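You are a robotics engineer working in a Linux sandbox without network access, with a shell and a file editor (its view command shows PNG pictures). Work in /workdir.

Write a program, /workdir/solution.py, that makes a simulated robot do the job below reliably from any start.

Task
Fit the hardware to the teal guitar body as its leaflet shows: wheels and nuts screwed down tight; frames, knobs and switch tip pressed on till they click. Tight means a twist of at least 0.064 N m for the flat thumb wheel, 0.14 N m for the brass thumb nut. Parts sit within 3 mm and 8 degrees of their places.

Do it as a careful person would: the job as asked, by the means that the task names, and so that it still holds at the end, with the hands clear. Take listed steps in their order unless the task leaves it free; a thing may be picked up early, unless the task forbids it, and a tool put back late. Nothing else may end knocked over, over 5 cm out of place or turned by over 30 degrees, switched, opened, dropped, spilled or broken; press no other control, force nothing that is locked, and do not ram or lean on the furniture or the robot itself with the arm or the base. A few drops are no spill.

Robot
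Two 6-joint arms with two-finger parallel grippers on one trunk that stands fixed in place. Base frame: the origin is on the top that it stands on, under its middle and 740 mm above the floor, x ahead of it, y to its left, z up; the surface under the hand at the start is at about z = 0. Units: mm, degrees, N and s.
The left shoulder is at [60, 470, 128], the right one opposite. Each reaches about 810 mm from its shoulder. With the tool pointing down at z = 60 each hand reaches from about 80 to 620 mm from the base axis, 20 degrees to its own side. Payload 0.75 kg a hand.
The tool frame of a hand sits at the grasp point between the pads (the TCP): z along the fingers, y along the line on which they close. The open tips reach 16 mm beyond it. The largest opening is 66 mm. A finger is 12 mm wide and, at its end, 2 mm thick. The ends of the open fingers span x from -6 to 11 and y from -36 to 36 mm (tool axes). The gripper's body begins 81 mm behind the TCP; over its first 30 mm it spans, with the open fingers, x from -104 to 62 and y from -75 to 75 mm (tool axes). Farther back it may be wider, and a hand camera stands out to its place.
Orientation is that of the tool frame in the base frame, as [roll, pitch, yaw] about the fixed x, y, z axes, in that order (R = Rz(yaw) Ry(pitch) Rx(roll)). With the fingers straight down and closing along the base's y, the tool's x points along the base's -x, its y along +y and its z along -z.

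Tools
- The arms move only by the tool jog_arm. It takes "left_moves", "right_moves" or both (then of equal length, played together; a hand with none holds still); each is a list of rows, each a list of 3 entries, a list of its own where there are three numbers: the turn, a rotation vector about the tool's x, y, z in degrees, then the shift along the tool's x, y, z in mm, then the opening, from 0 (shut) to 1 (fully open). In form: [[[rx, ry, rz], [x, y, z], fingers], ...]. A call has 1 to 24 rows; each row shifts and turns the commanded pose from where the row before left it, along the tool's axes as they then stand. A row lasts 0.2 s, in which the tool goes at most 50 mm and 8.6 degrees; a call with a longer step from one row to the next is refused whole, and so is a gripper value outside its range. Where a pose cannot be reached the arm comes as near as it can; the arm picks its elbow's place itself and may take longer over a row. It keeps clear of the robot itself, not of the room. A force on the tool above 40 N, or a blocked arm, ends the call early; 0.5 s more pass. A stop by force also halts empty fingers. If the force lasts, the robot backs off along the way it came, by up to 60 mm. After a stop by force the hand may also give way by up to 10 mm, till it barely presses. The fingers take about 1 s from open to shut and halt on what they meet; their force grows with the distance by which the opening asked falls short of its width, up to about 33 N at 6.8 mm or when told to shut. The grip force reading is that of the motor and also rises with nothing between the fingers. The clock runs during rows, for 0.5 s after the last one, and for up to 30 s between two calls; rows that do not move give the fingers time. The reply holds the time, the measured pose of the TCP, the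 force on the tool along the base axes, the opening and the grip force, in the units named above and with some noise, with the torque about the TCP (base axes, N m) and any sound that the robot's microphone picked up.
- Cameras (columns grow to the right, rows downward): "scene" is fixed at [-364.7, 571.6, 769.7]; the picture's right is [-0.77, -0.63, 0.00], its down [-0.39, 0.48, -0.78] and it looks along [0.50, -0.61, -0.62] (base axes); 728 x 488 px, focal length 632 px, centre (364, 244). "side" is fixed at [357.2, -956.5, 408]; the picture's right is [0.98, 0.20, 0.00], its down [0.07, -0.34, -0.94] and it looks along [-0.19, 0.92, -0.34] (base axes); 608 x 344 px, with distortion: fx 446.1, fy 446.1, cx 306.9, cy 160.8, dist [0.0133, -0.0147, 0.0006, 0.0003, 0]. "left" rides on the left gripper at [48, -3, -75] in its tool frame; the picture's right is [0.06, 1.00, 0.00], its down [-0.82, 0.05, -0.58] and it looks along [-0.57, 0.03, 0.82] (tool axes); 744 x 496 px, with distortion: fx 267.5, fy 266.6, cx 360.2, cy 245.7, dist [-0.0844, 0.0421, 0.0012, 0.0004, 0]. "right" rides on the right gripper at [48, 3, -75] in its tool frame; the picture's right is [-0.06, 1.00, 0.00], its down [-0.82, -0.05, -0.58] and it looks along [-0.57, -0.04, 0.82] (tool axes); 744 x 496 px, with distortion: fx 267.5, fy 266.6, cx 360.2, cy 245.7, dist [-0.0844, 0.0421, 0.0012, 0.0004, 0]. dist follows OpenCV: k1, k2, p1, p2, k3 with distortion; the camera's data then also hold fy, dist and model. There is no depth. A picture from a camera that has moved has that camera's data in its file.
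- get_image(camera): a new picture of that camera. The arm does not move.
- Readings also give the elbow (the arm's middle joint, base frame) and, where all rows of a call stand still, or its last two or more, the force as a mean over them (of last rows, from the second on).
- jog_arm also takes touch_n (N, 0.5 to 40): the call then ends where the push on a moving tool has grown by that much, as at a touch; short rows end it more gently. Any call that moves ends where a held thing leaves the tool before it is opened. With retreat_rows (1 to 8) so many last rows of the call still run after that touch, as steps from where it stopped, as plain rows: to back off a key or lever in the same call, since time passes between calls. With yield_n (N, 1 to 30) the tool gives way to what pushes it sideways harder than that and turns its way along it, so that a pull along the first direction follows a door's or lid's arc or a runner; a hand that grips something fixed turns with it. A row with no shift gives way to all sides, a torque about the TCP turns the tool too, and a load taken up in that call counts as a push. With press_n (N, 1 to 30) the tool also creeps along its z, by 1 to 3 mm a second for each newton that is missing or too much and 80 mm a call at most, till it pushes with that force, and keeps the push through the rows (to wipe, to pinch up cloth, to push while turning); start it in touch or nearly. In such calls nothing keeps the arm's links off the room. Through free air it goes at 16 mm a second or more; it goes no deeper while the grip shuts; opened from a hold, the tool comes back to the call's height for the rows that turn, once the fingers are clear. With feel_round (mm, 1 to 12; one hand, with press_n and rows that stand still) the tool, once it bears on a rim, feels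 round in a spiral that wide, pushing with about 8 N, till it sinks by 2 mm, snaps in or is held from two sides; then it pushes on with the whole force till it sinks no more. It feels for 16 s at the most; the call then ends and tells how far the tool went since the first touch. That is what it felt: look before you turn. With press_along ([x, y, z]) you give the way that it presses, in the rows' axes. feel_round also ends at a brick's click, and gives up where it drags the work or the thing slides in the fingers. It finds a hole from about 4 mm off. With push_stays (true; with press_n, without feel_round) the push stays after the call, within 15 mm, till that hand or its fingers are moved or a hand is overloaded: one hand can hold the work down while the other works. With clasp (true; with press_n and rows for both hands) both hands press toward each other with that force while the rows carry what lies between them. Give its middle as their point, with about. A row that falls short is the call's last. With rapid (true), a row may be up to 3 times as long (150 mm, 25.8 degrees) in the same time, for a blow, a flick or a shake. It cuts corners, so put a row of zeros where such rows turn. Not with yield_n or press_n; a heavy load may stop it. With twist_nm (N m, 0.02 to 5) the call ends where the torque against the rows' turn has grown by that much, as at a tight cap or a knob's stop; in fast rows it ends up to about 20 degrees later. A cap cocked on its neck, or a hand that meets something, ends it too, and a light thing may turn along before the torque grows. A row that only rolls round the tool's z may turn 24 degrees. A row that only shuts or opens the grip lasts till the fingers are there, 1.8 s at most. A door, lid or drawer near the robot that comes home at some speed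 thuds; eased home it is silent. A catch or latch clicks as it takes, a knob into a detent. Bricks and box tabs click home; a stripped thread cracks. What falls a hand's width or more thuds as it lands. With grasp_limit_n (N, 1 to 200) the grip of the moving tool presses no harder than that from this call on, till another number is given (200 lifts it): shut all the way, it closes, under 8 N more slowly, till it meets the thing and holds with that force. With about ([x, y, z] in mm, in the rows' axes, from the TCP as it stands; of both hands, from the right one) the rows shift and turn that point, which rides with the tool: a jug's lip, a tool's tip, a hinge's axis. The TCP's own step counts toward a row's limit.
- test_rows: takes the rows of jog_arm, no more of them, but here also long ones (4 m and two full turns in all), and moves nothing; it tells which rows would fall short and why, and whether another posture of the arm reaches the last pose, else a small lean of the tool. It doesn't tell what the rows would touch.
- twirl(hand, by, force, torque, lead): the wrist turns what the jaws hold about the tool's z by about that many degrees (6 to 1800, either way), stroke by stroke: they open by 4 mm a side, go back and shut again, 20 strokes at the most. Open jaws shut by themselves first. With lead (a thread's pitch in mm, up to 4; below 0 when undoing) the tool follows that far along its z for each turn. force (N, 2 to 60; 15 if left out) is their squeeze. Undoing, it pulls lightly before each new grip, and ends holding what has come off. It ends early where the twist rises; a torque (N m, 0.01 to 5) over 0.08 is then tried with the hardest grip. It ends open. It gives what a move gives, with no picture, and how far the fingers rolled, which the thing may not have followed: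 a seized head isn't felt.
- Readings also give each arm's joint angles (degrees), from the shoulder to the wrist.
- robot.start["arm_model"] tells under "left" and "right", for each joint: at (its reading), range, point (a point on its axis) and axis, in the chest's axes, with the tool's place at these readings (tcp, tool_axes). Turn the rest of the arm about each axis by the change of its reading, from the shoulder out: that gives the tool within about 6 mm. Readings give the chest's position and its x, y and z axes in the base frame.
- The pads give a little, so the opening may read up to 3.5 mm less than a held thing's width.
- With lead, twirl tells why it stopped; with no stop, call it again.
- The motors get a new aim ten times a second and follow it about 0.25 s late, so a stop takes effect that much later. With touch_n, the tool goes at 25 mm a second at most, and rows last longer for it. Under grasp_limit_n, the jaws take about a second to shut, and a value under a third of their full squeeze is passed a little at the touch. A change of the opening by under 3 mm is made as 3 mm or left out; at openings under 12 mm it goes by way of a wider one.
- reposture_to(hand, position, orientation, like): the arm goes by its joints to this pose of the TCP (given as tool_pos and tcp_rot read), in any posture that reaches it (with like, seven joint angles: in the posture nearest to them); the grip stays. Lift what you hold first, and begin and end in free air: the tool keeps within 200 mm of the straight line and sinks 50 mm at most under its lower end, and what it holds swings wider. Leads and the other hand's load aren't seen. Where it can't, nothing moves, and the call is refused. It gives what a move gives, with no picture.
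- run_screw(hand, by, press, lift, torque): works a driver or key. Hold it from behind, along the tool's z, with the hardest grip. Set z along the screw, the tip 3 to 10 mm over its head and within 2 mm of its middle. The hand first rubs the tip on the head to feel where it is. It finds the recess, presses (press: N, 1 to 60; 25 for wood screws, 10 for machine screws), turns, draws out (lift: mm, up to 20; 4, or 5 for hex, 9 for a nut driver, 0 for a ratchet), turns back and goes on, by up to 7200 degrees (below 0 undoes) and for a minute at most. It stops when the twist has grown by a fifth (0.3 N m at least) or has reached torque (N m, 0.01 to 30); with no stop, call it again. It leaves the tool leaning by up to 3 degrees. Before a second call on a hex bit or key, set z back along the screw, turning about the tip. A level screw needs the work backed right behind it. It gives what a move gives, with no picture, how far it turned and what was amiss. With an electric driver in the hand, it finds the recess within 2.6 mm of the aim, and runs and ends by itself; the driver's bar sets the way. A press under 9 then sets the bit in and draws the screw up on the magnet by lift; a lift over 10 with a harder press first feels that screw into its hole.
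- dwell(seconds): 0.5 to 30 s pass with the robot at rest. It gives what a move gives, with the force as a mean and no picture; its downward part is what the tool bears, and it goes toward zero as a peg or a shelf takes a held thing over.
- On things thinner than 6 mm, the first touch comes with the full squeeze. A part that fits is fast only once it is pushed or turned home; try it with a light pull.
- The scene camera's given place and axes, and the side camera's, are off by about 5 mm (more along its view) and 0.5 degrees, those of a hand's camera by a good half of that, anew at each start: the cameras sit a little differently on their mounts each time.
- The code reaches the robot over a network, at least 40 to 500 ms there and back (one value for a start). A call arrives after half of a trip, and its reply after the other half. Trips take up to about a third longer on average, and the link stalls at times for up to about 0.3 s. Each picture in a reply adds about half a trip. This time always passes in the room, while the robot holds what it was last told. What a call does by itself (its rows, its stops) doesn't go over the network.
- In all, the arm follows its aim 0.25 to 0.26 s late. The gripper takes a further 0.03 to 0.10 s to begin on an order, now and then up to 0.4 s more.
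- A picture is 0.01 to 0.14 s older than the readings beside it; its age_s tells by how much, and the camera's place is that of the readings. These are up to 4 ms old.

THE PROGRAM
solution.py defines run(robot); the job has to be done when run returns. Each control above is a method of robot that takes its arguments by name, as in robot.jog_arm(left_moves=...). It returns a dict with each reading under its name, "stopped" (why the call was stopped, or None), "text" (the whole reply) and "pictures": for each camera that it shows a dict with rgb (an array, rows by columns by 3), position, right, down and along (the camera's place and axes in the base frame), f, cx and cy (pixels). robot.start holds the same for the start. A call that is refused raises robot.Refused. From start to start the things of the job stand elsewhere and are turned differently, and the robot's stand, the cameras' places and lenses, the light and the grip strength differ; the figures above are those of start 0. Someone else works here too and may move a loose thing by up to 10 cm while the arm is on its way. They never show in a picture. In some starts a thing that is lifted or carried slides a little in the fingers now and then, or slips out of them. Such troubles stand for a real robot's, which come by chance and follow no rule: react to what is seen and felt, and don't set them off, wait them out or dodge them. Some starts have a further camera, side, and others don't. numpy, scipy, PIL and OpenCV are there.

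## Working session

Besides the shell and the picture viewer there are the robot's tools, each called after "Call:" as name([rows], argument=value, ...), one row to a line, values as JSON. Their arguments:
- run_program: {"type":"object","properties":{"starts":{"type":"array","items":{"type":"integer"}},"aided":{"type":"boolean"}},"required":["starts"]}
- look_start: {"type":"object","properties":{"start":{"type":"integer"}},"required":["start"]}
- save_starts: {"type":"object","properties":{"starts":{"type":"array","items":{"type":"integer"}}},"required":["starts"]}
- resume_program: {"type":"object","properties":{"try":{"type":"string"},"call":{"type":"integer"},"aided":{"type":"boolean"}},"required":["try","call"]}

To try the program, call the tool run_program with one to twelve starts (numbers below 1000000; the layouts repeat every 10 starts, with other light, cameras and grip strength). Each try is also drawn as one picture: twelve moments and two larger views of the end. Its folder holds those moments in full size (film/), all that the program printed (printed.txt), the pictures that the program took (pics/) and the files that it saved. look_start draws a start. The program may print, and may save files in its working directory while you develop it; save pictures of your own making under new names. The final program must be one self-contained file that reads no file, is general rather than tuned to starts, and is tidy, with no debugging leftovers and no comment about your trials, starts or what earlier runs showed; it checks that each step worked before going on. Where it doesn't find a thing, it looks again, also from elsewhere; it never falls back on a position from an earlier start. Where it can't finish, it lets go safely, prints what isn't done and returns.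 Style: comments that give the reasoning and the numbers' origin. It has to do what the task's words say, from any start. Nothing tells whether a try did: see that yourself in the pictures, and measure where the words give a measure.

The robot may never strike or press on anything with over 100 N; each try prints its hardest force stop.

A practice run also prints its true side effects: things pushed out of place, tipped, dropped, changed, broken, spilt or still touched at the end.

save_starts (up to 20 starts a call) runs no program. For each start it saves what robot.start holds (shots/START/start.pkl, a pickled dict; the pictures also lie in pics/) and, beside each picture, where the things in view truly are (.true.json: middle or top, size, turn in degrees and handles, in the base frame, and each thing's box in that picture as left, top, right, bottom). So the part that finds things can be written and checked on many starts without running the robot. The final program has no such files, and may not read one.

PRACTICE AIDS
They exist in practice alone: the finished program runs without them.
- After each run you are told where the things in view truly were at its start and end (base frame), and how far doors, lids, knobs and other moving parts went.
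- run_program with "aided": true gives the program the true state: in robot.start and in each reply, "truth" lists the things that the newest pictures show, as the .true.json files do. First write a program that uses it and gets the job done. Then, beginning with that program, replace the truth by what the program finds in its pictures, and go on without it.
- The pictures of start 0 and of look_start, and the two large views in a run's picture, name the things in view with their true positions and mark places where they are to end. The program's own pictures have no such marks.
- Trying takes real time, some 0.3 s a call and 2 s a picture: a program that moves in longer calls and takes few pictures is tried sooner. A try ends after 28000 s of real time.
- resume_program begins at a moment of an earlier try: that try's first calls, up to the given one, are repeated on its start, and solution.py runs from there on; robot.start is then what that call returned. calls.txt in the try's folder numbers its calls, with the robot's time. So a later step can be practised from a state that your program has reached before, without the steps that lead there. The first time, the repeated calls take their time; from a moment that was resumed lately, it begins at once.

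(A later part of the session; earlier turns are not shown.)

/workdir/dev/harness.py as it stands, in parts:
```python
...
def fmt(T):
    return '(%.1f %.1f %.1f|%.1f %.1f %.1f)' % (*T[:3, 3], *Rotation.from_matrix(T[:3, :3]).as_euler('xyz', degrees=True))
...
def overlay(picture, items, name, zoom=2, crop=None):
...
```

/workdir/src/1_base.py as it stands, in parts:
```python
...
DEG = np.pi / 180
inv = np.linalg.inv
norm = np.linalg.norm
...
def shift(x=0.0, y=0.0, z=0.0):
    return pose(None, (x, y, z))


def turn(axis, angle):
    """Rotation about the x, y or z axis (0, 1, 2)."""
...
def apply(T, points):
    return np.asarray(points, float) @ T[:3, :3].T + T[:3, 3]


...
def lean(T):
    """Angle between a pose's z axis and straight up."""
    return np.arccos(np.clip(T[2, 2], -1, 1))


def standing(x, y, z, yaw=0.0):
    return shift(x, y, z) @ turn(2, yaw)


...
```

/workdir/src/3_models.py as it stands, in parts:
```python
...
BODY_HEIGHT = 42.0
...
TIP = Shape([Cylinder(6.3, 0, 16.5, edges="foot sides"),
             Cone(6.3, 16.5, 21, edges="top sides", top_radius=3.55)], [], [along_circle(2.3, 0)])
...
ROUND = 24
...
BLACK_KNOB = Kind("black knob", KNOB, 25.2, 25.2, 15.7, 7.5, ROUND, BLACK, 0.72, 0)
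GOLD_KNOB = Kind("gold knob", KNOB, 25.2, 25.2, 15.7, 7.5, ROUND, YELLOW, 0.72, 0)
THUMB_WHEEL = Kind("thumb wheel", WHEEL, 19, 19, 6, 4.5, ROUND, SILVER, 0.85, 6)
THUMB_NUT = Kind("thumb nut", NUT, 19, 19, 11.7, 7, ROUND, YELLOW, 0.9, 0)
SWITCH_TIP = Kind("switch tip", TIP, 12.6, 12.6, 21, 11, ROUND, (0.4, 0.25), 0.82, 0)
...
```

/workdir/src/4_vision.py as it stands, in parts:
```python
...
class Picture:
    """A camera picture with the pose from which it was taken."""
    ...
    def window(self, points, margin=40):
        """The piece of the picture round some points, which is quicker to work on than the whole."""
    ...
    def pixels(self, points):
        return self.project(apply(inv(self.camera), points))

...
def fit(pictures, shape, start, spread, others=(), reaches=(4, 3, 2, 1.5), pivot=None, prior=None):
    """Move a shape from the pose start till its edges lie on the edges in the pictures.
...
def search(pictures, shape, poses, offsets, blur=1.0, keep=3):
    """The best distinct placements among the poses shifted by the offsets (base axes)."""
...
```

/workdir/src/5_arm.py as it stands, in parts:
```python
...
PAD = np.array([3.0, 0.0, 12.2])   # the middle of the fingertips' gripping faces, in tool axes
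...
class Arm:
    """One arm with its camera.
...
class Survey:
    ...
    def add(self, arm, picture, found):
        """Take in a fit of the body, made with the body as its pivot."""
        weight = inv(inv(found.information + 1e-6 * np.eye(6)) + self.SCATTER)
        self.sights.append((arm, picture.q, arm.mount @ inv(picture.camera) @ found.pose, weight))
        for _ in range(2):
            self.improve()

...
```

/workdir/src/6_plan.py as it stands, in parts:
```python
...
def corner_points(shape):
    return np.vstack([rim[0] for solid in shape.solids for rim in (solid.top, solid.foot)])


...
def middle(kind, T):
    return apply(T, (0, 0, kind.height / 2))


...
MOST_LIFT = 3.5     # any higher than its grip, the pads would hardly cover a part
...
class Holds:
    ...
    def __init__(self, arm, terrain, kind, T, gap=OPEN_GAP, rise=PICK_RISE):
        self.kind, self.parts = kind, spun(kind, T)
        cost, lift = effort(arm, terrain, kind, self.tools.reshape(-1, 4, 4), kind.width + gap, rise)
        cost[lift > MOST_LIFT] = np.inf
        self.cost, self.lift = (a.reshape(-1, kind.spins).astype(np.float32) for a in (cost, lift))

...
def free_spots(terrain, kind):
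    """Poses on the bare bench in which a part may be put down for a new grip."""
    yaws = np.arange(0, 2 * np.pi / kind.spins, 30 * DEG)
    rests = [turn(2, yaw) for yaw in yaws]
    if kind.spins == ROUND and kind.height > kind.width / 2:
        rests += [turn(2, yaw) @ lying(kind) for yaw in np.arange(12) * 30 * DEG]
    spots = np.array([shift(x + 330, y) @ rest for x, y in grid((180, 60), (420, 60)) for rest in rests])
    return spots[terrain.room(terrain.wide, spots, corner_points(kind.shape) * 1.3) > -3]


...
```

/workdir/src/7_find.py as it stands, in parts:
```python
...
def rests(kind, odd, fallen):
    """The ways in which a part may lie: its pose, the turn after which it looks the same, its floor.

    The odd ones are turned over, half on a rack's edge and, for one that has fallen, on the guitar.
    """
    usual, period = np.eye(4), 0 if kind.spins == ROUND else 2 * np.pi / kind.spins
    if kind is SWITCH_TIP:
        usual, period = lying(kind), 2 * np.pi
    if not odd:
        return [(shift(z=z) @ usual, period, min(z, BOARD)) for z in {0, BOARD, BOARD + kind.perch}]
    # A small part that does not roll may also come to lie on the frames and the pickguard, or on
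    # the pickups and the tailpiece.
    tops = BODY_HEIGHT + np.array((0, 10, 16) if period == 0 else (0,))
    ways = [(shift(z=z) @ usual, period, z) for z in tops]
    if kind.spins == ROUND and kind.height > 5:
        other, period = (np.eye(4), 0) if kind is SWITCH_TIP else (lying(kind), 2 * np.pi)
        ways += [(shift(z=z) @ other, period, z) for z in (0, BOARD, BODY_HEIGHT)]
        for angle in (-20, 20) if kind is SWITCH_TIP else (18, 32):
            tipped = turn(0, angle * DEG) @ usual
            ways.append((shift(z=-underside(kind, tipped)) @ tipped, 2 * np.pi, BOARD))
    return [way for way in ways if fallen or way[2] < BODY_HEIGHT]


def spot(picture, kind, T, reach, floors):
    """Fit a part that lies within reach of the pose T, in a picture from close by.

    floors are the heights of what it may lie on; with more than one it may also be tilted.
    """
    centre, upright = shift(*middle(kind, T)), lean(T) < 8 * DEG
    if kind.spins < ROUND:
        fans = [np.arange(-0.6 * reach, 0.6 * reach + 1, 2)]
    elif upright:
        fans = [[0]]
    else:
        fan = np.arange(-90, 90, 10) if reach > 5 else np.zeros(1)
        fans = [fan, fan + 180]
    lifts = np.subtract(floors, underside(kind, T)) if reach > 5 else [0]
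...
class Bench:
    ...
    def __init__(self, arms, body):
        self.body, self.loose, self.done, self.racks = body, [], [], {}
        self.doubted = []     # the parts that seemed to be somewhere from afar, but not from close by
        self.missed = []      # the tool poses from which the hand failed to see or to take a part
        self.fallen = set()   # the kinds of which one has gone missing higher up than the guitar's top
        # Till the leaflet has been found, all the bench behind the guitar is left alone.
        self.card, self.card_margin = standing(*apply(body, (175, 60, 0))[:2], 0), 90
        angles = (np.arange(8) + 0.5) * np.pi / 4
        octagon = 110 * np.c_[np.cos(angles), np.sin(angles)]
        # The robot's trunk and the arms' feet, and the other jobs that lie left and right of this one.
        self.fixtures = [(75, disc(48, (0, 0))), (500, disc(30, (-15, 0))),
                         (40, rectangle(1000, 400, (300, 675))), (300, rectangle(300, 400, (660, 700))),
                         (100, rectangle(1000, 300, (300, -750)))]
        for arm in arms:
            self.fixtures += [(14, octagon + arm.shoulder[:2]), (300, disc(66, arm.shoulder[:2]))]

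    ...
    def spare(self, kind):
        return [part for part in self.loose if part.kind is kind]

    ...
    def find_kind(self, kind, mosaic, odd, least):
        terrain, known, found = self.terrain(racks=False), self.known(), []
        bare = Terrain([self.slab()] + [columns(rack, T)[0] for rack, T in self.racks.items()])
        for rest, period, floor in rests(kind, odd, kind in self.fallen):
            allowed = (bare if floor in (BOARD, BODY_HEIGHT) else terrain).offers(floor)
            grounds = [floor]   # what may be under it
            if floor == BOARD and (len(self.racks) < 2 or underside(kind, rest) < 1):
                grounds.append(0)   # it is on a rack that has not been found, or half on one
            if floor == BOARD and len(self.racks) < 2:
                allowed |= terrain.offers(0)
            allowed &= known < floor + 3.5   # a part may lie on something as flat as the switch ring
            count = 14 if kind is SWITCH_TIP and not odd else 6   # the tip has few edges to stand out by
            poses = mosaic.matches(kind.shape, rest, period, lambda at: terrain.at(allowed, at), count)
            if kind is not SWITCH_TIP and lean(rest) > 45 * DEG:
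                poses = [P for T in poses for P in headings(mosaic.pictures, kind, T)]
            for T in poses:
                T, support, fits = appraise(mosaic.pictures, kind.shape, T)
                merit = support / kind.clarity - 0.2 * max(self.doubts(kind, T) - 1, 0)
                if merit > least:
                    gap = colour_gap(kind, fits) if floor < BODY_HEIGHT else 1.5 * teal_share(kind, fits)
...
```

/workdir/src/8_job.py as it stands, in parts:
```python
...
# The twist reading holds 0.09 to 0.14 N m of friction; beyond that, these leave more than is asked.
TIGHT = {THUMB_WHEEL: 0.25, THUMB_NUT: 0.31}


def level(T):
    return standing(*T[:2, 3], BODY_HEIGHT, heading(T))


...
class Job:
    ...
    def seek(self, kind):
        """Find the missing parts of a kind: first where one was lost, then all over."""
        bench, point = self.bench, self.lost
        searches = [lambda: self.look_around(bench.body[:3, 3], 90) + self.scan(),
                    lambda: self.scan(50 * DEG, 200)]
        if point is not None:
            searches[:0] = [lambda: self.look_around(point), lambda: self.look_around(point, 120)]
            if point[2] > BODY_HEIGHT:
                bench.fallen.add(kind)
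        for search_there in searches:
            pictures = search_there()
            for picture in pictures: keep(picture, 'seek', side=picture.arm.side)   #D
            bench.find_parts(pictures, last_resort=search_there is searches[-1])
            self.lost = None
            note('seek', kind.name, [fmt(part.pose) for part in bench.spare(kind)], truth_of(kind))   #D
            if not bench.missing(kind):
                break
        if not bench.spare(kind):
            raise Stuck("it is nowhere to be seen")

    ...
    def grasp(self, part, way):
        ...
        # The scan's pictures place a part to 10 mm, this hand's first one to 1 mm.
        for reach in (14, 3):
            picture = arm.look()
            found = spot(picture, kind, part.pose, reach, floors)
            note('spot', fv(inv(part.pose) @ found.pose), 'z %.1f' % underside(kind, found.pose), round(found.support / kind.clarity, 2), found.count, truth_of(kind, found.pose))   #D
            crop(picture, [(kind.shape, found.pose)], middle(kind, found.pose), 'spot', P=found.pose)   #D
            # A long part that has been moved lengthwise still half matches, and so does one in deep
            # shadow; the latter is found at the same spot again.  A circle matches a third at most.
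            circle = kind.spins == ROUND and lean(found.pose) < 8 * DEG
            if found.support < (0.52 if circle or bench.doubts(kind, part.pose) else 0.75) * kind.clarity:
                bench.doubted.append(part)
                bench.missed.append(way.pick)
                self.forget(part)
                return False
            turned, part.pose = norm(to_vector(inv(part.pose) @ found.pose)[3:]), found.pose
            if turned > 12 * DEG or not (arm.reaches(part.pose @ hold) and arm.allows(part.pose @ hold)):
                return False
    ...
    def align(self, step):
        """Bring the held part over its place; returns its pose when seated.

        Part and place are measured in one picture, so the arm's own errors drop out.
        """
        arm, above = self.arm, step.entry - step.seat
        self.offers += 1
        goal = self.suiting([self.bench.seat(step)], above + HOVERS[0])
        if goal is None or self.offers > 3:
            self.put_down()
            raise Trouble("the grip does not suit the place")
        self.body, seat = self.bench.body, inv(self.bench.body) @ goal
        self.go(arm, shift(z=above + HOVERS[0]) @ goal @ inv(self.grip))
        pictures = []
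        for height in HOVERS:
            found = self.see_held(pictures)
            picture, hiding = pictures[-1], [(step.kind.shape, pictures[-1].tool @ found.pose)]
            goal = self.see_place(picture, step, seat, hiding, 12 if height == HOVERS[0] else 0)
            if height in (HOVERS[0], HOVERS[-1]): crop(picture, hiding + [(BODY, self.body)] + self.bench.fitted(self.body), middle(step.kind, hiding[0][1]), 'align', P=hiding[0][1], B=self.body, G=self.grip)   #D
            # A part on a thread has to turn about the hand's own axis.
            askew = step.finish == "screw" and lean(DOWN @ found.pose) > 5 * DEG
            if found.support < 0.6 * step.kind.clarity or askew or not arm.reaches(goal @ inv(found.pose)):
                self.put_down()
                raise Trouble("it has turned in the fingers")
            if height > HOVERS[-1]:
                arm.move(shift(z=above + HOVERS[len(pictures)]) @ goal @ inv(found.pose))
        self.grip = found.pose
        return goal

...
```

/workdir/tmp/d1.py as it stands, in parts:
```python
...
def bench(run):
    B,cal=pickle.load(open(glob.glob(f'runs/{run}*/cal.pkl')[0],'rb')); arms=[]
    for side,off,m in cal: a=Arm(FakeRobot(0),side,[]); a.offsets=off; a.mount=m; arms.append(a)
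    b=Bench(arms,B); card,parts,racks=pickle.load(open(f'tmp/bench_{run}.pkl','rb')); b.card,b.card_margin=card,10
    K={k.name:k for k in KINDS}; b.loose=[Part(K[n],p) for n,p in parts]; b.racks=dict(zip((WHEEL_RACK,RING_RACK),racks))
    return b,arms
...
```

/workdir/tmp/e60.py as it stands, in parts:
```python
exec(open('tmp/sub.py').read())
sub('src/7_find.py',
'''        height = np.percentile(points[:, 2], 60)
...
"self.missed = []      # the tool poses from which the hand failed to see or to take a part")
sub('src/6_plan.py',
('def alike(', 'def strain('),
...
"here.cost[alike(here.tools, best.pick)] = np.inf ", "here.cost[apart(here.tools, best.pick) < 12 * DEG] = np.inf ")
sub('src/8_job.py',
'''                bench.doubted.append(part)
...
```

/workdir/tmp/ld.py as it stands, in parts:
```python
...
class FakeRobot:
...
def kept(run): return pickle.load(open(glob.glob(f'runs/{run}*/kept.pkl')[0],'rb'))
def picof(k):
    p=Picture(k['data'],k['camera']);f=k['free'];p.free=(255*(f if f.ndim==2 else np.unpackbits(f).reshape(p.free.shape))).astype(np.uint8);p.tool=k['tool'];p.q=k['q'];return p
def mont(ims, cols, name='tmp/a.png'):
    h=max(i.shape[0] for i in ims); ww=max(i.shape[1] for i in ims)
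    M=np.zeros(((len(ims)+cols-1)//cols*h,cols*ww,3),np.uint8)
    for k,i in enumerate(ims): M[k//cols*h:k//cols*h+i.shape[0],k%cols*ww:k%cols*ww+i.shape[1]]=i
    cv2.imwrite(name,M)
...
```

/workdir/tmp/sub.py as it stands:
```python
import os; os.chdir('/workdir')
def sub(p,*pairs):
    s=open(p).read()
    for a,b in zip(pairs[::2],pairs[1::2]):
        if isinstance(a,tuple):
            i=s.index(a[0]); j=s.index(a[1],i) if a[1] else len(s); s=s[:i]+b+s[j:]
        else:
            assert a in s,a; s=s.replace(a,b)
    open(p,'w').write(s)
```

```bash
cd /workdir && cat > tmp/e61.py <<'E'
exec(open('tmp/sub.py').read())
sub('src/1_base.py',
'''def standing(''','''def flat(T):
    """Whether a pose is upright or upside down."""
    return abs(T[2, 2]) > np.cos(8 * DEG)


def standing(''')
sub('src/7_find.py',
"centre, upright = shift(*middle(kind, T)), lean(T) < 8 * DEG","centre, upright = shift(*middle(kind, T)), flat(T)",
"        self.fallen = set()   # the kinds of which one has gone missing higher up than the guitar's top\n",
"        self.fallen = {}      # the kinds of which one has gone missing, and the greatest height of that\n",
"rests(kind, odd, kind in self.fallen)","rests(kind, odd, self.fallen.get(kind, 0) > BODY_HEIGHT)",
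"            allowed &= known < floor + 3.5   # a part may lie on something as flat as the switch ring\n",
"""            # A part may lie on something as flat as the switch ring; what stands on a pot is a fitted knob.
            allowed &= known < floor + (3.5 if floor <= BODY_HEIGHT else 1.5)
""")
sub('src/6_plan.py',
"        cost[lift > MOST_LIFT] = np.inf\n",
"""        # The grip lies above a part's middle, so that upside down it leaves more to spare.
        cost[lift > MOST_LIFT + (T[2, 2] < -0.5) * (2 * kind.grip - kind.height)] = np.inf
""",
"    if kind.spins == ROUND and kind.height > kind.width / 2:\n","    if kind.spins == ROUND and kind.height > 5:\n")
sub('src/8_job.py',
"""            if point[2] > BODY_HEIGHT:
                bench.fallen.add(kind)
""","""            bench.fallen[kind] = max(point[2], bench.fallen.get(kind, 0))
""",
"circle = kind.spins == ROUND and lean(found.pose) < 8 * DEG","circle = kind.spins == ROUND and flat(found.pose)",
"""        if goal is None or self.offers > 3:
""","""        if self.offers > 3 and step.kind in TWO_FACED and step.kind in self.bench.fallen:
            self.grip = self.grip @ shift(z=step.kind.height) @ turn(0, np.pi)
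        if goal is None or self.offers > 3:
""",
"""TIGHT = {""","""TIGHT = {""",
"""

def level(T):""","""
# These look the same upside down.  One that has had a fall and then will not go on is taken to be so.
TWO_FACED = (THUMB_WHEEL, THUMB_NUT, BLACK_KNOB, GOLD_KNOB)


def level(T):""")
E
python3 tmp/e61.py && sed -n 10,22p src/8_job.py; grep -n "===== 12" -A75 runs/030_start134/notes.txt | cut -c1-200
```

```text
             ((-60, 100), -130, 165)]}
ASTRAY = 5.0          # a hand that is this far to the side of its aim has slid off the post
STROKE = 160 * DEG    # the last joint turns this far each way, 20 degrees short of its stops
# The twist reading holds 0.09 to 0.14 N m of friction; beyond that, these leave more than is asked.
TIGHT = {THUMB_WHEEL: 0.25, THUMB_NUT: 0.31}

# These look the same upside down.  One that has had a fall and then will not go on is taken to be so.
TWO_FACED = (THUMB_WHEEL, THUMB_NUT, BLACK_KNOB, GOLD_KNOB)


def level(T):
    return standing(*T[:2, 3], BODY_HEIGHT, heading(T))

487:[1083] ===== 12 switch tip  
488-[1084] plan switch tip right 17.2 (362.1 -412.5 12.3|90.0 -0.0 -46.7) tool (346.7 -427.0 21.6|0.0 40.0 -136.7) regrip (510.0 -420.0 0.0|0.0 0.0 -30.0)
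489-[1088] spot (-2.63 0.73 3.01|0.02 -6.55 0.00) z 5.2 0.94 31 
490-[1091] spot (-1.09 1.08 -0.80|-0.10 3.46 0.00) z 4.1 0.96 37 
491-[1095] at grip [-0.19 -0.52  0.99]
492-[1096] shut 11.3 [ 0.6  -1.58  1.  ]
493-[1098] in hand (0.15 0.07 -3.23|-0.07 0.53 0.08) 0.94 16 w 11.3
494-[1101] in hand (-0.60 -0.04 1.92|0.07 -3.00 -0.06) 1.0 20 w 11.3
495-[1105]     lower 7.0 [-1.29  1.37  0.11] [-4.2  1.3  6.1]
496-[1107]     lower 7.0 [-0.49  0.98 -0.28] [ 5.31  1.68 11.5 ]
497-[1107] put down (510.0 -420.0 0.0|0.0 0.0 -30.0) sunk 0.3
498-[1111] plan switch tip right 5.5 (509.5 -419.0 0.0|0.0 0.0 -30.0) tool (514.6 -419.0 22.5|0.0 10.0 -0.0) regrip (150.0 -60.0 0.0|0.0 0.0 -105.0)
499-[1113] spot (0.40 -4.62 -0.12|0.00 -0.03 -0.00) z -0.1 0.9 50 
500-[1116] spot (0.00 0.11 0.06|0.09 0.03 -0.00) z -0.1 1.12 50 
501-[1120] at grip [ 0.57 -0.65 -0.34]
502-[1121] shut 11.0 [ 0.25 -0.55 -1.23]
503-[1123] in hand (0.01 -0.07 -0.38|-0.22 -0.80 -0.05) 0.93 29 w 11.0
504-[1125] in hand (0.08 0.01 -0.24|0.01 0.24 0.00) 0.83 29 w 11.0
505-[1129]     lower 6.7 [-0.81  0.78 -0.63] [-0.4  1.9  2.6]
506-[1131]     lower 6.7 [-0.76  1.36 -0.74] [-1.38  1.73  9.28]
507-[1131] put down (150.0 -60.0 0.0|0.0 0.0 -105.0) sunk 0.7
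508-[1135]   < test_rows left hand would fall short: row 11, 12, 13 (row 11: the arm would meet the other arm; short by 20.0 mm and 1.0 degrees; no clear posture reaches the last pose from here; it do
509-[1135] plan switch tip left 1.7 (149.2 -58.6 0.0|0.0 0.0 -105.0) tool (155.1 -57.1 22.0|-0.0 15.0 15.0) fit 
510-[1138] spot (1.56 -1.84 0.04|0.00 0.03 -0.00) z 0.0 0.84 48 
511-[1141] spot (0.15 -0.29 0.25|0.09 0.06 0.00) z 0.3 0.95 49 
512-[1146] at grip [ 0.08  0.22 -0.69]
513-[1147] shut 11.4 [-0.14  0.23 -0.9 ]
514-[1152] DROP 100 (153.8 -59.2 122.8|179.7 -15.1 -164.9) 
515-[1152] TROUBLE dropped
516:[1156] ===== 12 switch tip  
517-[1173]    rack (130.6 103.3 0.0|-0.0 -0.0 89.8) 0.19 1
518-[1173]    rack (130.5 34.7 0.0|0.0 0.0 90.1) 0.17 2
519-[1173]    rack (293.0 99.9 0.0|0.0 0.0 94.1) 0.0 0
520-[1173]    rack (210.5 86.4 0.0|0.0 0.0 92.1) 0.0 0
521-[1173]    cand switch tip (127.9 37.6 6.2|90.0 0.0 -31.3) 0.8 0.13 0.3 2
522-[1173] seek switch tip ['(127.9 37.6 6.2|90.0 0.0 -31.3)'] 
523-[1174] plan switch tip left 16.9 (127.9 37.6 6.2|90.0 0.0 -31.3) tool (126.3 35.0 17.6|0.0 25.0 58.7) regrip (459.1 365.2 6.3|90.0 0.0 -60.0)
524-[1177] spot (-0.08 -0.99 -1.11|-0.01 4.07 0.00) z -1.1 1.06 31 
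525-[1180] spot (-0.23 -0.37 0.28|-0.03 0.61 0.00) z -1.5 1.06 31 
526-[1185] at grip [0.25 0.33 1.43]
527-[1186] shut 11.2 [-3.64  1.21  0.97]
528-[1188] in hand (0.04 -0.00 -0.39|-0.00 0.06 0.01) 0.69 13 w 11.2
529-[1190] in hand (0.31 -0.01 -0.48|0.02 0.03 -0.04) 1.0 13 w 11.2
530-[1194]     lower 7.0 [-0.68 -0.67 -0.42] [-0.4 -0.4  2.6]
531-[1195]     lower 7.0 [ 0.19 -0.69 -4.53] [ 1.  -0.7  5.8]
532-[1197]     lower 7.0 [-0.06 -0.07 -4.69] [ 2.19 -2.53 11.53]
533-[1197] put down (459.1 365.2 6.3|90.0 0.0 -60.0) sunk 4.7
534-[1201] plan switch tip left 11.2 (459.2 364.5 6.3|90.0 0.0 -60.0) tool (443.3 355.3 19.0|0.0 -50.0 30.0) regrip (450.0 360.0 0.0|0.0 0.0 -105.0)
535-[1203] spot (2.43 -2.76 0.27|-0.26 -0.83 -0.00) z -2.8 0.92 45 
536-[1206] spot (-0.10 0.17 0.24|-0.01 -0.43 -0.00) z -2.6 0.9 58 
537-[1210] at grip [-0.68  1.05 -0.19]
538-[1211] shut 11.2 [-0.36  1.18 -0.41]
539-[1213] in hand (0.05 -0.05 -0.12|-0.17 -0.09 -0.16) 0.74 31 w 11.2
540-[1216] in hand (0.52 0.00 -0.32|-0.04 0.94 -0.03) 0.87 31 w 11.2
541-[1220]     lower 7.0 [-1.98 -0.08 -2.82] [-3.6  1.6  2.3]
542-[1222]     lower 7.0 [ 0.24 -0.17 -3.16] [-3.75  1.05 12.63]
543-[1222] put down (450.0 360.0 0.0|0.0 0.0 -105.0) sunk 3.2
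544-[1226] plan switch tip left 0.3 (448.3 359.7 0.0|0.0 0.0 -105.0) tool (451.2 359.0 23.2|0.0 0.0 -15.0) fit 
545-[1228] spot (-0.26 -0.84 -0.37|0.10 0.12 0.00) z -0.4 0.9 57 
546-[1231] spot (0.21 -0.03 -0.37|0.11 0.09 0.00) z -0.8 1.01 58 
547-[1235] at grip [ 0.57 -0.11  0.11]
548-[1236] shut 11.0 [-0.02  0.32 -0.28]
549-[1239] in hand (-3.93 0.07 7.37|-0.09 3.48 -0.04) 0.83 23 w 11.0
550-[1239]   body (0.82 1.81 -1.79|0.32 -0.11 0.26) 0.85 167
551-[1241] in hand (-1.18 0.09 1.91|-0.12 1.17 -0.06) 0.81 48 w 11.0
552-[1241]   body (0.05 -0.16 0.11|-0.10 -0.12 -0.16) 0.8 148
553-[1243] in hand (0.13 0.04 -0.28|-0.03 -0.03 -0.03) 0.81 72 w 11.0
554-[1243]   body (0.01 0.18 -0.02|-0.16 -0.08 -0.09) 0.81 142
555-[1246] hover [-0.07  1.25  1.72]
556-[1247]     lower 7.0 [ 0.35  0.42 -4.71] [ 1.4 -0.3  2.9]
557-[1249]     lower 7.0 [-0.83  1.33 -8.41] [-2.79  1.82  6.15]
558-[1252]     lower 7.0 [ -4.02   4.78 -13.65] [-3.7   2.79  7.64]
559-[1252] lowered [ -4.5    6.52 -13.65] of 10.3 
560-[1252] TROUBLE it did not go onto its place
561:[1254] ===== 12 switch tip held 
562-[1256] in hand (-1.50 0.13 6.51|-0.23 -20.19 -0.10) 0.54 35 w 11.0
563-[1256]   body (-0.10 -0.12 -1.65|0.18 -0.20 0.10) 0.8 177
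564-[1258] in hand (8.74 -0.16 -5.91|-0.08 -18.79 -0.00) 0.72 60 w 11.0
565-[1258]   body (0.13 -1.13 -0.57|-0.11 0.09 0.21) 0.86 165
566-[1259] in hand (0.20 -0.06 -0.44|-0.01 0.25 0.01) 0.76 29 w 11.0
567-[1261] in hand (0.08 -0.07 -0.45|-0.07 -4.17 -0.03) 0.84 32 w 11.0
568-[1265]     lower 6.8 [-0.82 -0.07  0.03] [-0.1  0.8  2.8]
569-[1266]     lower 6.8 [-0.06 -0.49 -4.62] [ 2.5 -0.8  6.4]
570-[1268]     lower 6.8 [ 0.    0.   -4.62] [-3.76  0.82 10.59]
571-[1268] put down (330.0 360.0 0.0|0.0 0.0 -105.0) sunk 4.6
572-[1271] TROUBLE it has turned in the fingers
573:[1273] ===== 12 switch tip  
574-[1274] plan switch tip left 0.3 (329.9 359.5 0.0|0.0 0.0 -105.0) tool (332.8 358.7 23.2|0.0 0.0 -15.0) fit 
575-[1276] spot (0.30 -0.90 -0.11|-0.00 0.04 -0.00) z -0.1 0.91 56 
576-[1279] spot (0.35 0.13 -0.03|0.07 0.03 0.00) z -0.2 0.88 58 
577-[1283] at grip [ 0.4   0.19 -0.11]
578-[1284] shut 11.0 [-0.13 -0.41 -1.43]
579-[1287] in hand (-3.18 0.07 7.21|0.01 3.65 -0.04) 0.83 23 w 11.0
580-[1287]   body (-0.30 1.09 -1.84|0.30 -0.10 -0.04) 0.87 164
581-[1289] in hand (0.11 0.04 -0.17|-0.01 -0.24 -0.02) 0.86 44 w 11.0
582-[1289]   body (0.04 -0.00 0.14|-0.10 -0.13 -0.16) 0.81 142
583-[1291] in hand (0.10 0.04 -0.15|-0.04 -0.28 -0.02) 0.86 66 w 11.0
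584-[1291]   body (0.23 0.26 0.16|-0.25 -0.05 -0.09) 0.79 136
585-[1293] hover [ 0.17 -0.01  3.54]
586-[1294]     lower 7.0 [ 1.    0.63 -4.35] [ 2.2 -1.6  2.4]
587-[1296]     lower 7.0 [-0.1   0.07 -6.05] [-2.53  1.57  7.93]
588-[1298]     lower 7.0 [-0.39  0.5  -6.12] [-2.87  1.95  8.45]
589-[1298] lowered [ 0.51  1.19 -6.12] of 10.3 
590-[1299] push 12 [-1.4   1.26 -1.14] [-2.54  2.03 13.9 ] 11.0 []
591-[1300] push 16 [-2.3   2.4  -2.93] [ 1.27 -1.9  19.43] 11.0 []
592-[1301] push 20 [ -7.64   7.76 -21.33] [-1.05  0.33 11.8 ] 11.0 []
593-[1302] push 24 [ -7.37   7.51 -21.55] [-3.61  2.79 33.94] 11.0 []
594-[1307]   body (-0.02 0.85 -2.61|-0.38 0.44 0.24) 0.81 130
595-[1307] regrip [ -1.03   1.08 -30.99] 
596-[1312]   again [-0.99  0.81 -0.42]
597-[1313] TROUBLE it is not between the fingers
598:[1317] ===== 12 switch tip  
599-[1318]   body (0.44 -0.07 -2.24|-0.34 0.36 -0.01) 0.82 131
600-[1318] inspect (-0.18 -0.45 0.39|0.78 0.27 0.00) 0.41 59 
601-[1321]   body (1.15 -1.42 -1.56|-0.20 0.06 -0.29) 0.91 183
602-[1321] inspect (0.14 0.34 0.07|0.62 -0.24 0.00) 0.49 57 
603-[1324]   body (-1.56 1.43 -1.97|0.01 0.15 0.11) 0.88 302
604-[1324] inspect (0.04 -0.06 -0.21|-0.76 -0.17 0.00) 0.44 56 
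605-[1327]   body (0.69 -0.93 -2.28|0.10 -0.07 0.14) 0.88 134
606-[1327] inspect (0.03 0.17 0.13|-1.42 1.28 0.00) 0.46 58 
607-[1342]    rack (392.1 123.9 0.2|0.1 -0.0 5.0) 0.24 1
608-[1342]    rack (285.6 125.0 0.0|0.0 0.0 175.9) 0.0 0
609-[1342]    rack (508.0 321.0 0.6|-0.2 0.3 63.7) 1.0 1
610-[1342]    cand switch tip (430.8 110.4 48.2|90.0 0.0 -105.9) 0.96 0.0 0.8 4
611-[1342] seek switch tip ['(430.8 110.4 48.2|90.0 0.0 -105.9)'] 
612-[1343] plan switch tip left 15.6 (430.8 110.4 48.2|90.0 0.0 -105.9) tool (423.1 112.6 63.7|0.0 -0.0 -15.9) regrip (400.5 240.0 6.3|90.0 0.0 -90.0)
613-[1345] spot (0.39 0.54 -0.11|0.09 -1.49 0.00) z 42.4 0.96 38 
614-[1348] spot (0.14 1.09 0.17|0.18 0.08 0.00) z 43.5 0.88 40 
615-[1354] at grip [-0.82  0.23  0.2 ]
616-[1355] shut 11.0 [-0.84  0.56 -0.21]
617-[1357] in hand (-0.88 0.02 2.26|-0.02 -17.07 0.00) 1.0 12 w 11.0
618-[1359] in hand (-0.40 -0.01 0.15|0.01 0.28 -0.02) 0.65 17 w 11.0
619-[1363]     lower 7.0 [ 0.02 -0.45 -2.74] [ 3.6 -1.5  7.4]
620-[1365]     lower 7.0 [ 0.19 -0.55 -3.13] [ 0.68 -1.6  12.19]
621-[1365] put down (400.5 240.0 6.3|90.0 0.0 -90.0) sunk 3.1
622-[1369] plan switch tip left 11.2 (400.7 239.0 6.3|90.0 0.0 -90.0) tool (382.3 239.0 19.0|0.0 -50.0 -0.0) regrip (450.0 360.0 0.0|0.0 0.0 -105.0)
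623-[1371] spot (2.87 -2.13 -1.67|-0.23 -0.26 -0.02) z -2.1 0.97 44 
624-[1374] spot (-0.21 -0.29 -1.58|0.36 -0.14 0.00) z -2.5 0.84 58 
625-[1378] at grip [ 0.21 -0.65  0.96]
626-[1379] shut 11.2 [-0.53 -2.31  0.63]
627-[1381] in hand (-0.27 0.05 -2.03|0.17 2.79 0.15) 0.73 30 w 11.2
628-[1384] in hand (0.67 -0.04 -0.55|0.04 0.46 0.02) 0.86 29 w 11.2
629-[1388]     lower 7.0 [ 0.24  0.45 -0.95] [ 1.9 -0.5  0.9]
630-[1390]     lower 7.0 [-0.01  0.27 -4.  ] [ 3.46 -0.67 13.15]
631-[1392]     lower 7.0 [ 0.32 -0.11 -3.91] [-4.38  1.39 12.42]
632-[1392] put down (450.0 360.0 0.0|0.0 0.0 -105.0) sunk 3.9
633-[1396] plan switch tip left 0.3 (450.3 360.2 0.0|0.0 0.0 -105.0) tool (453.2 359.4 23.2|0.0 0.0 -15.0) fit 
634-[1398] spot (-0.31 -0.12 -0.48|0.15 0.06 -0.00) z -0.5 1.01 57 
635-[1401] spot (0.16 0.08 -0.20|0.09 0.04 -0.00) z -0.7 1.05 58 
636-[1405] at grip [-0.5  -0.57  0.08]
637-[1406] shut 11.0 [-1.24 -1.2  -0.84]
638-[1409] in hand (-4.06 0.06 7.95|-0.07 3.64 -0.03) 0.79 24 w 11.0
639-[1409]   body (0.08 -0.78 -2.06|0.28 -0.27 0.10) 0.85 162
640-[1411] in hand (0.09 0.05 -0.16|-0.04 -0.07 -0.03) 0.77 48 w 11.0
641-[1411]   body (-0.35 -0.04 0.28|-0.08 -0.06 -0.21) 0.86 149
642-[1413] in hand (0.08 0.05 -0.13|-0.06 -0.07 -0.03) 0.78 72 w 11.0
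643-[1413]   body (0.11 0.18 0.32|-0.08 -0.03 -0.05) 0.8 137
644-[1416] hover [ 0.93 -0.18  2.67]
645-[1417]     lower 7.0 [ 0.6   0.34 -4.02] [ 0.9 -0.7  2.3]
646-[1420]     lower 7.0 [-2.54  2.68 -8.31] [-1.58  1.17  8.77]
647-[1422]     lower 7.0 [-1.34  1.58 -9.43] [-1.36  0.74  7.48]
648-[1422] lowered [-3.28  4.6  -9.43] of 10.3 
649-[1422] TROUBLE it did not go onto its place
650:[1424] ===== 12 switch tip held 
651-[1426] in hand (2.92 -0.03 -1.53|0.03 -23.36 0.02) 0.78 32 w 11.0
652-[1426]   body (0.02 -0.11 -1.84|0.29 -0.18 0.18) 0.86 182
653-[1427] in hand (0.05 -0.06 -0.15|-0.03 0.11 0.02) 0.72 32 w 11.0
654-[1429] in hand (0.38 0.02 -1.27|-0.05 -5.12 -0.03) 0.9 31 w 11.0
655-[1433]     lower 7.0 [-1.78  0.19 -2.74] [-0.4  1.5  1.6]
656-[1435]     lower 7.0 [-0.05 -0.13 -3.66] [ 1.12 -0.15 11.66]
657-[1435] put down (390.0 360.0 0.0|0.0 0.0 -105.0) sunk 3.7
658-[1438] TROUBLE it has turned in the fingers
659-[1438] FAILED it has turned in the fingers
660-[1439] ===== 13 black knob  
661-[1441] plan black knob right 0.0 (311.3 -416.5 0.1|-0.1 0.0 0.0) tool (314.2 -415.7 19.8|-0.1 0.0 15.0) fit 
662-[1444] spot (0.33 0.49 0.74|0.19 0.03 -0.00) z 0.8 1.15 116 T[311.0, -416.0] yaw 12.0 tilt 0 z [0.0, 16.0]
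663-[1447] spot (-0.13 -0.02 0.71|0.12 0.12 -0.00) z 1.5 1.12 117 T[311.0, -416.0] yaw 12.0 tilt 0 z [0.0, 16.0]
664-[1451] at grip [-0.39  0.36 -0.15]
665-[1452] shut 24.0 [-1.65  0.03 -0.73]
666-[1455] in hand (0.42 0.05 1.19|-0.02 -0.01 -0.01) 0.91 79 w 24.0
667-[1455]   body (-0.82 0.79 -0.79|0.05 -0.16 -0.16) 0.89 253
668-[1457] in hand (0.43 0.05 1.16|-0.03 0.11 -0.01) 0.89 158 w 24.0
669-[1457]   body (-0.01 0.08 0.32|-0.03 -0.03 -0.01) 0.86 222
670-[1459] in hand (0.39 0.03 1.24|-0.12 0.20 -0.01) 0.87 237 w 24.0
671-[1459]   body (0.09 0.13 -0.16|0.00 -0.02 0.01) 0.84 210
672-[1462] hover [0.5  1.04 2.81]
673-[1463]     lower 5.9 [-1.05 -0.01 -2.81] [0.6 1.3 3. ]
674-[1464]     lower 5.9 [ 0.15  0.04 -8.62] [1.  1.  3.3]
675-[1466]     lower 5.9 [ 0.35  0.51 -8.84] [ 0.98  1.81 11.25]
676-[1466] lowered [-0.55  0.53 -8.84] of 8.9 T[233.0, -143.0] yaw 72.0 tilt 0 z [45.0, 61.0]
677-[1467] push 12 [-0.12 -0.1  -0.1 ] [ 2.14  3.23 13.56] 24.0 []
678-[1468]   <  heard: snap
679-[1468] push 16 [-0.04 -0.19 -1.  ] [ 2.69  4.71 16.09] 24.0 ['snap']
680-[1471] ===== 14 black knob  
681-[1472] plan black knob right 0.5 (151.7 -317.5 0.1|0.0 -0.0 -0.0) tool (153.7 -314.0 19.5|0.0 5.0 60.0) fit 
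682-[1474] spot (1.04 -0.24 0.14|0.06 -0.08 0.00) z 0.2 1.14 111 T[152.0, -317.0] yaw 23.0 tilt 0 z [0.0, 16.0]
683-[1477] spot (0.09 -0.00 0.24|0.12 -0.06 -0.00) z 0.4 1.12 115 T[152.0, -317.0] yaw 23.0 tilt 0 z [0.0, 16.0]
684-[1481] at grip [ 0.05 -0.04 -0.56]
685-[1482] shut 23.8 [-0.15 -0.24 -0.66]
686-[1485]   <  heard: thud
687-[1487] DROP 100 (152.4 -315.1 120.6|-179.9 -4.4 -120.1) T[168.0, -342.0] yaw 101.0 tilt 180 z [0.0, 16.0]
688-[1487] TROUBLE dropped
689-[1491] ===== 14 black knob  
690-[1506]    rack (236.2 -299.2 -0.1|0.1 0.0 -0.2) 0.34 3
691-[1506]    rack (239.8 -299.2 -0.3|0.2 0.4 -0.0) 0.34 3
692-[1506]    rack (318.8 -343.1 0.2|-0.5 -0.3 87.7) 0.68 3
693-[1506]    rack (319.9 -319.9 0.1|-0.0 -0.1 87.1) 0.55 2
694-[1506]    cand black knob (168.7 -342.1 0.3|-0.0 0.1 -0.0) 0.86 0.11 0.8 4
695-[1506] seek black knob ['(168.7 -342.1 0.3|-0.0 0.1 -0.0)'] T[118.0, -204.0] yaw 89.0 tilt 0 z [0.0, 16.0] T[45.0, -307.0] yaw 28.0 tilt 0 z [0.0, 16.0] T[233.0, -143.0] yaw 72.0 tilt 0 z [44.0, 6
696-[1507] plan black knob right 0.7 (168.7 -342.1 0.3|-0.0 0.1 -0.0) tool (172.4 -338.5 19.3|0.1 10.1 45.0) fit 
697-[1509] spot (0.35 -0.30 1.33|-0.20 0.09 0.00) z 1.5 0.68 109 T[168.0, -342.0] yaw 101.0 tilt 180 z [0.0, 16.0]
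698-[1512] spot (-0.22 0.19 0.71|-0.11 0.08 -0.00) z 2.2 0.75 109 T[168.0, -342.0] yaw 101.0 tilt 180 z [0.0, 16.0]
699-[1516] at grip [-0.09 -0.24 -0.03]
700-[1517] shut 23.8 [-0.18 -0.92 -0.84]
701-[1520] in hand (0.52 -0.10 -0.45|-0.13 1.18 -0.02) 0.7 76 w 23.8
702-[1520]   body (0.10 -0.03 -0.48|0.13 0.05 0.12) 0.78 160
703-[1522] in hand (0.51 -0.11 -0.41|-0.17 1.14 -0.02) 0.7 152 w 23.8
704-[1522]   body (-0.12 -0.15 0.16|0.02 0.03 -0.02) 0.84 162
705-[1524] in hand (0.51 -0.10 -0.43|-0.15 1.14 -0.02) 0.69 228 w 23.8
706-[1524]   body (-0.12 -0.09 0.03|-0.06 -0.06 -0.14) 0.81 154
707-[1525] hover [ 0.   -0.37  2.88]
708-[1527]     lower 6.0 [ 0.06 -0.4   2.89] [-1.05 -2.41  8.85]
709-[1528]   <  press_n=5 feel_round=3 press_along=[-0.16  0.    0.99] the right went: [4.6, -2.6, -0.2]
710-[1529] reset [-0.08 -0.08 -0.11] [-0.7 -0.7  7.1]
711-[1529] felt [ 4.4  -3.15  2.83] [-0.7 -0.7  7.1]
712-[1529] lowered [ 4.4  -3.15  2.83] of 8.9 T[261.0, -192.0] yaw 115.0 tilt 179 z [54.0, 70.0]
713-[1529] TROUBLE it did not go onto its place
714-[1531] ===== 14 black knob held 
715-[1533] in hand (0.10 -0.02 -0.21|0.04 0.48 0.01) 0.62 73 w 23.6
716-[1533]   body (0.49 0.02 -0.10|0.06 0.01 0.09) 0.85 229
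717-[1535] in hand (0.09 -0.00 -0.17|0.07 0.60 0.01) 0.68 146 w 23.6
718-[1535]   body (-0.24 -0.23 0.55|-0.05 0.02 0.03) 0.89 192
719-[1537] in hand (0.10 0.01 -0.16|0.06 0.69 0.01) 0.66 219 w 23.6
720-[1537]   body (-0.02 0.16 -0.51|0.02 -0.23 -0.05) 0.87 163
721-[1539] hover [-0.54 -0.03  2.95]
722-[1541]     lower 5.9 [-0.44  0.15  2.57] [-0.78 -3.34 10.73]
723-[1542]   <  press_n=5 feel_round=3 press_along=[-0.15  0.01  0.99] the right went: [4.7, -1.4, -0.2]
724-[1543] reset [-0.01 -0.2  -0.  ] [ 0.2 -0.3  7.7]
725-[1543] felt [ 4.12 -1.47  2.56] [ 0.2 -0.3  7.7]
```

```bash
cd /workdir && cat > tmp/t56.py <<'E'
exec(open('tmp/ld.py').read())
run='030_start134'
B,cal=pickle.load(open(f'runs/{run}/cal.pkl','rb')); arms={}
for side,off,m in cal: a=arms[side]=Arm(FakeRobot(2),side,[]); a.offsets=off; a.mount=m
ims=[]
for k in kept(run):
    if k['tag']=='align' and k['n'] in (1239,1287,1409):
        p=picof(k); p.arm=arms['left']; p.camera=p.arm.mount
        far=k['P']; far=inv(k['tool'])@far
        G=shift(3,0,23.2)@turn(1,np.pi)@turn(2,0)
        pads=shift(*PAD); spread=np.array([0.7,0.3,1.6,0.015,0.03,0.015])
        b=fit([p],TIP,G,spread,pivot=pads)
        print(k['n'],fmt(far),fmt(b.pose),b.support,b.count)
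        for T in (None,b.pose,far):
            im=overlay(p,[] if T is None else [(TIP,T)],'',5); u,v=(5*p.pixels(np.array([[3,0,14.]]))[0]).astype(int)
            ims.append(im[v-200:v+200,u-200:u+200])
mont(ims,3)
E
python3 tmp/t56.py
```

```text
1239 (-0.4 0.1 30.3|176.6 -0.1 -90.2) (2.2 -0.1 23.7|-179.9 1.6 -180.0) 0.5151515151515151 33
1287 (0.4 0.1 29.0|176.2 0.0 -89.7) (2.6 -0.0 23.3|180.0 0.5 -180.0) 0.5161290322580645 31
1409 (-1.3 0.1 30.4|176.4 -0.1 -89.9) (1.8 -0.0 22.7|180.0 1.8 -180.0) 0.5161290322580645 31
```

View /workdir/tmp/a.png

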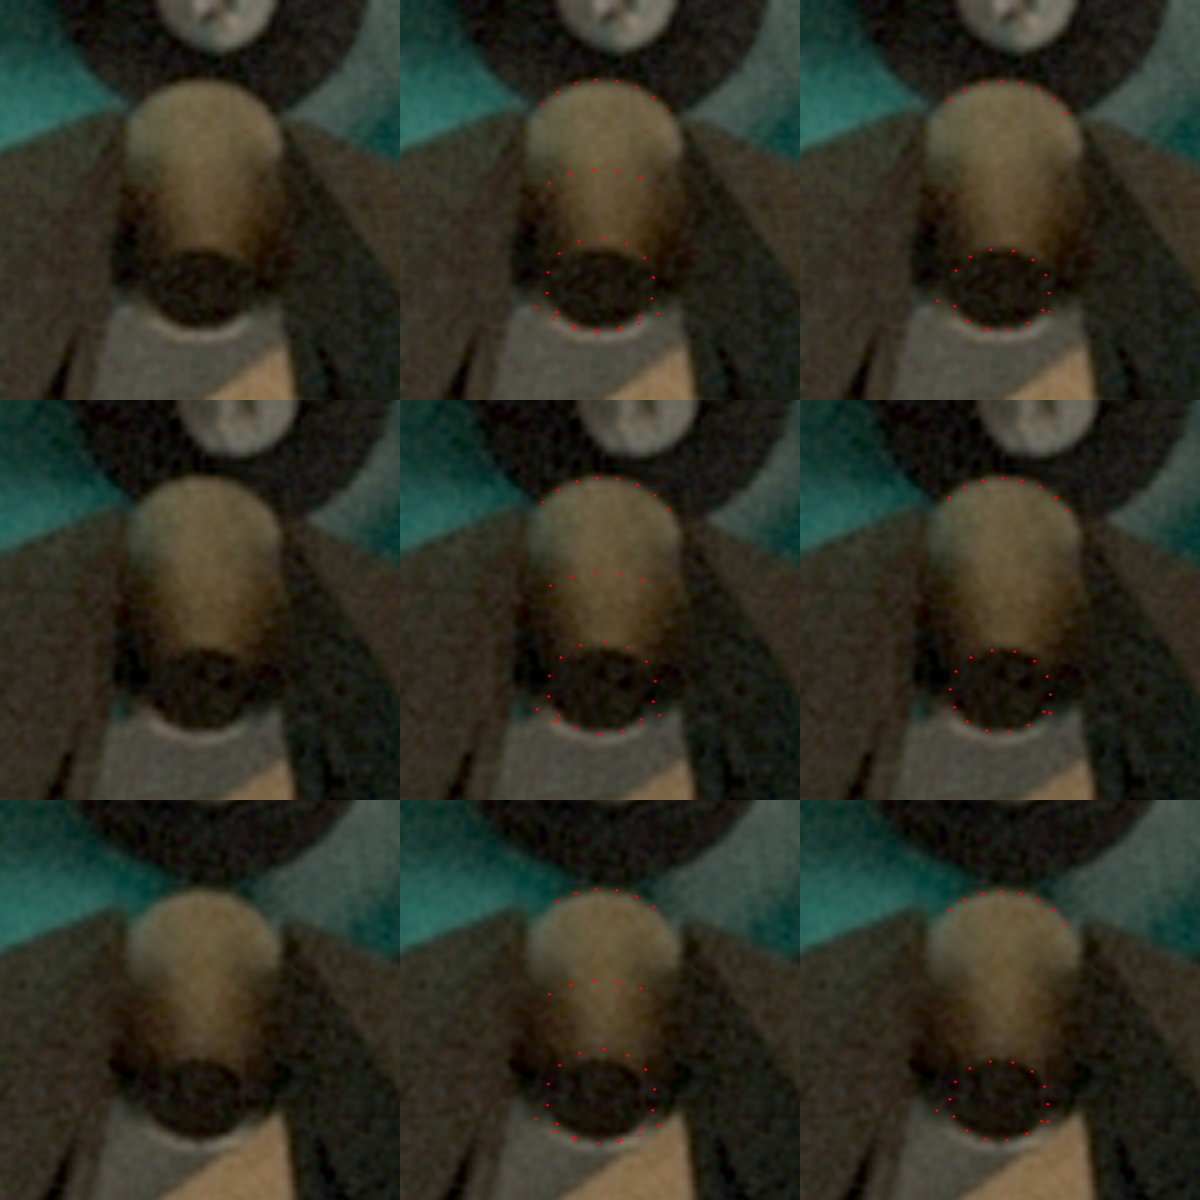

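```bash
cd /workdir && cat > tmp/t57.py <<'E'
exec(open('tmp/ld.py').read())
import re
D=[]
for d in sorted(glob.glob('runs/02[6-9]_start*')+glob.glob('runs/030_start*')):
    if not os.path.exists(d+'/cal.pkl') or not os.path.exists(d+'/kept.pkl'): continue
    txt=open(d+'/notes.txt').read()
    a=re.search(r'\[(\d+)\] ===== 12',txt); b=re.search(r'\[(\d+)\] ===== 13',txt)
    if not a: continue
    a=int(a[1]); b=int(b[1]) if b else 99999
    B,cal=pickle.load(open(d+'/cal.pkl','rb'))
    for k in pickle.load(open(d+'/kept.pkl','rb')):
        if a<=k['n']<b and k['tag'] in('align','spot','done'):
            p=picof(k); w=p.window(apply(k['P'],corner_points(TIP)),40)
            lens=dict(w.lens); lens['rgb']=lens['rgb'].copy()
            D.append(dict(run=d[5:],n=k['n'],tag=k['tag'],lens=lens,camera=p.camera,free=w.free.copy(),grain=p.grain,tool=k['tool'],P=k['P'],G=k.get('G'),B=k.get('B')))
pickle.dump(D,open('tmp/tips.pkl','wb')); print(len(D),[sum(d['tag']==t for d in D) for t in('align','spot','done')])
E
python3 tmp/t57.py; sed -n 1,57p src/4_vision.py | grep -n "grain" ; sed -n 120,172p src/4_vision.py
```

```text
549 [99, 407, 43]
16:EDGE_MIN = 0.015   # wood grain and shadow rims stay below this contrast per pixel
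53:    def grain(self):
        contrast = np.maximum(contrast[:, 1:-1], 0) * ((here >= before) & (here >= after))
        steps = steps[3:-3]
        merit = contrast / (contrast + 0.08) * np.exp(-0.5 * (steps / (0.8 * reach)) ** 2)
        best = np.arange(len(uv)), merit.argmax(1)
        peak = 0.25 * (before - after)[best] / np.minimum((before - 2 * here + after)[best], -1e-6)
        return steps[best[1]] + peak.clip(-0.5, 0.5), contrast[best]

    @cached_property
    def edge_field(self):
        """Edge contrast with doubled direction angle, so that crossing edges cancel."""
        terms = []
        for image in (self.fine, self.soft):
            gx, gy = (cv2.Sobel(image, -1, *d, scale=1 / 8) for d in ((1, 0), (0, 1)))
            terms.append([cv2.transform(a, np.ones((1, 3))) for a in (gx * gx, gy * gy, gx * gy)])
        (xx, yy, xy), (soft_xx, soft_yy, _) = terms
        contrast = np.maximum(np.sqrt(xx + yy) - np.sqrt(soft_xx + soft_yy) - self.grain, 0)
        contrast /= np.minimum(self.soft.mean(2), 70) + 12
        weight = contrast / (contrast + 0.06) / (xx + yy + 1e-6) * (self.free > 0)
        return np.dstack([(xx - yy) * weight, 2 * xy * weight])

    def edge_rays(self):
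        """For each pixel on an edge: the rays to its two ends (base axes), and its strength."""
        field, lens = self.edge_field, self.lens
        strength, angle = norm(field, axis=2), np.arctan2(field[..., 1], field[..., 0]) / 2
        slopes = [(3000 * strength * f(angle)).astype(np.int16) for f in (np.cos, np.sin)]
        at = np.nonzero(cv2.Canny(*slopes, 950, 1300, L2gradient=True))
        half = 0.5 * np.c_[-np.sin(angle[at]), np.cos(angle[at])]
        uv = np.stack([np.c_[at[1], at[0]] + side * half for side in (-1, 1)], 1)
        matrix = np.array([[lens["f"], 0, lens["cx"]], [0, lens["fy"], lens["cy"]], [0, 0, 1]])
        rays = cv2.undistortPoints(uv.reshape(-1, 1, 2), matrix, np.array(lens["dist"], float))
        rays = np.dstack([rays.reshape(-1, 2, 2), np.ones((len(uv), 2))])
        return rays @ self.camera[:3, :3].T, strength[at]


Fit = namedtuple("Fit", "pose support count information")


def visible_edges(picture, shape, T, others=()):
    """The shape's edge points (its own axes) that the picture can show, with their directions.

    others are (shape, pose) of things that may stand in the way.
    """
    eye = picture.camera[:3, 3]
    points, directions = shape.contour(apply(inv(T), eye))
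    seen = apply(inv(picture.camera) @ T, points)
    keep = (seen[:, 2] > 15) & picture.shows(picture.project(seen))
    points, directions = points[keep], directions[keep]
    for other, place in others:
        keep = ~other.hides(apply(inv(place) @ T, points), apply(inv(place), eye), 1.2)
        points, directions = points[keep], directions[keep]
    return points, directions
```

```bash
cd /workdir && cat > tmp/tl.py <<'E'
exec(open('tmp/ld.py').read())
D=pickle.load(open('tmp/tips.pkl','rb'))
def pic(d):
    p=Picture(d['lens'],d['camera']); p.free=d['free']; p.grain=d['grain']; p.tool=d['tool']; return p
def tile(d,items,z=4,r=28,txt=''):
    p=pic(d); im=overlay(p,items,'',z); u,v=(z*p.pixels(middle(SWITCH_TIP,d['P'])[None])[0]).astype(int); R=r*z
    im=np.pad(im,((R,R),(R,R),(0,0)))[v:v+2*R,u:u+2*R].copy(); cv2.putText(im,txt,(2,12),0,.4,(0,255,255),1); return im
E
cat > tmp/t58.py <<'E'
exec(open('tmp/tl.py').read())
A=[d for d in D if d['tag']=='align']
ims=[]; seen=set()
for d in A:
    if d['run'] in seen: continue
    seen.add(d['run']); g=inv(d['tool'])@d['P']; eye=apply(inv(d['P']),d['camera'][:3,3])
    ims.append(tile(d,[],3,34,txt='%s %.2f'%(d['run'].replace('_start',' '),norm(eye[:2])/(eye[2]-16.5))))
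mont(ims[:36],6)
E
python3 tmp/t58.py
```

```text
(no output)
```

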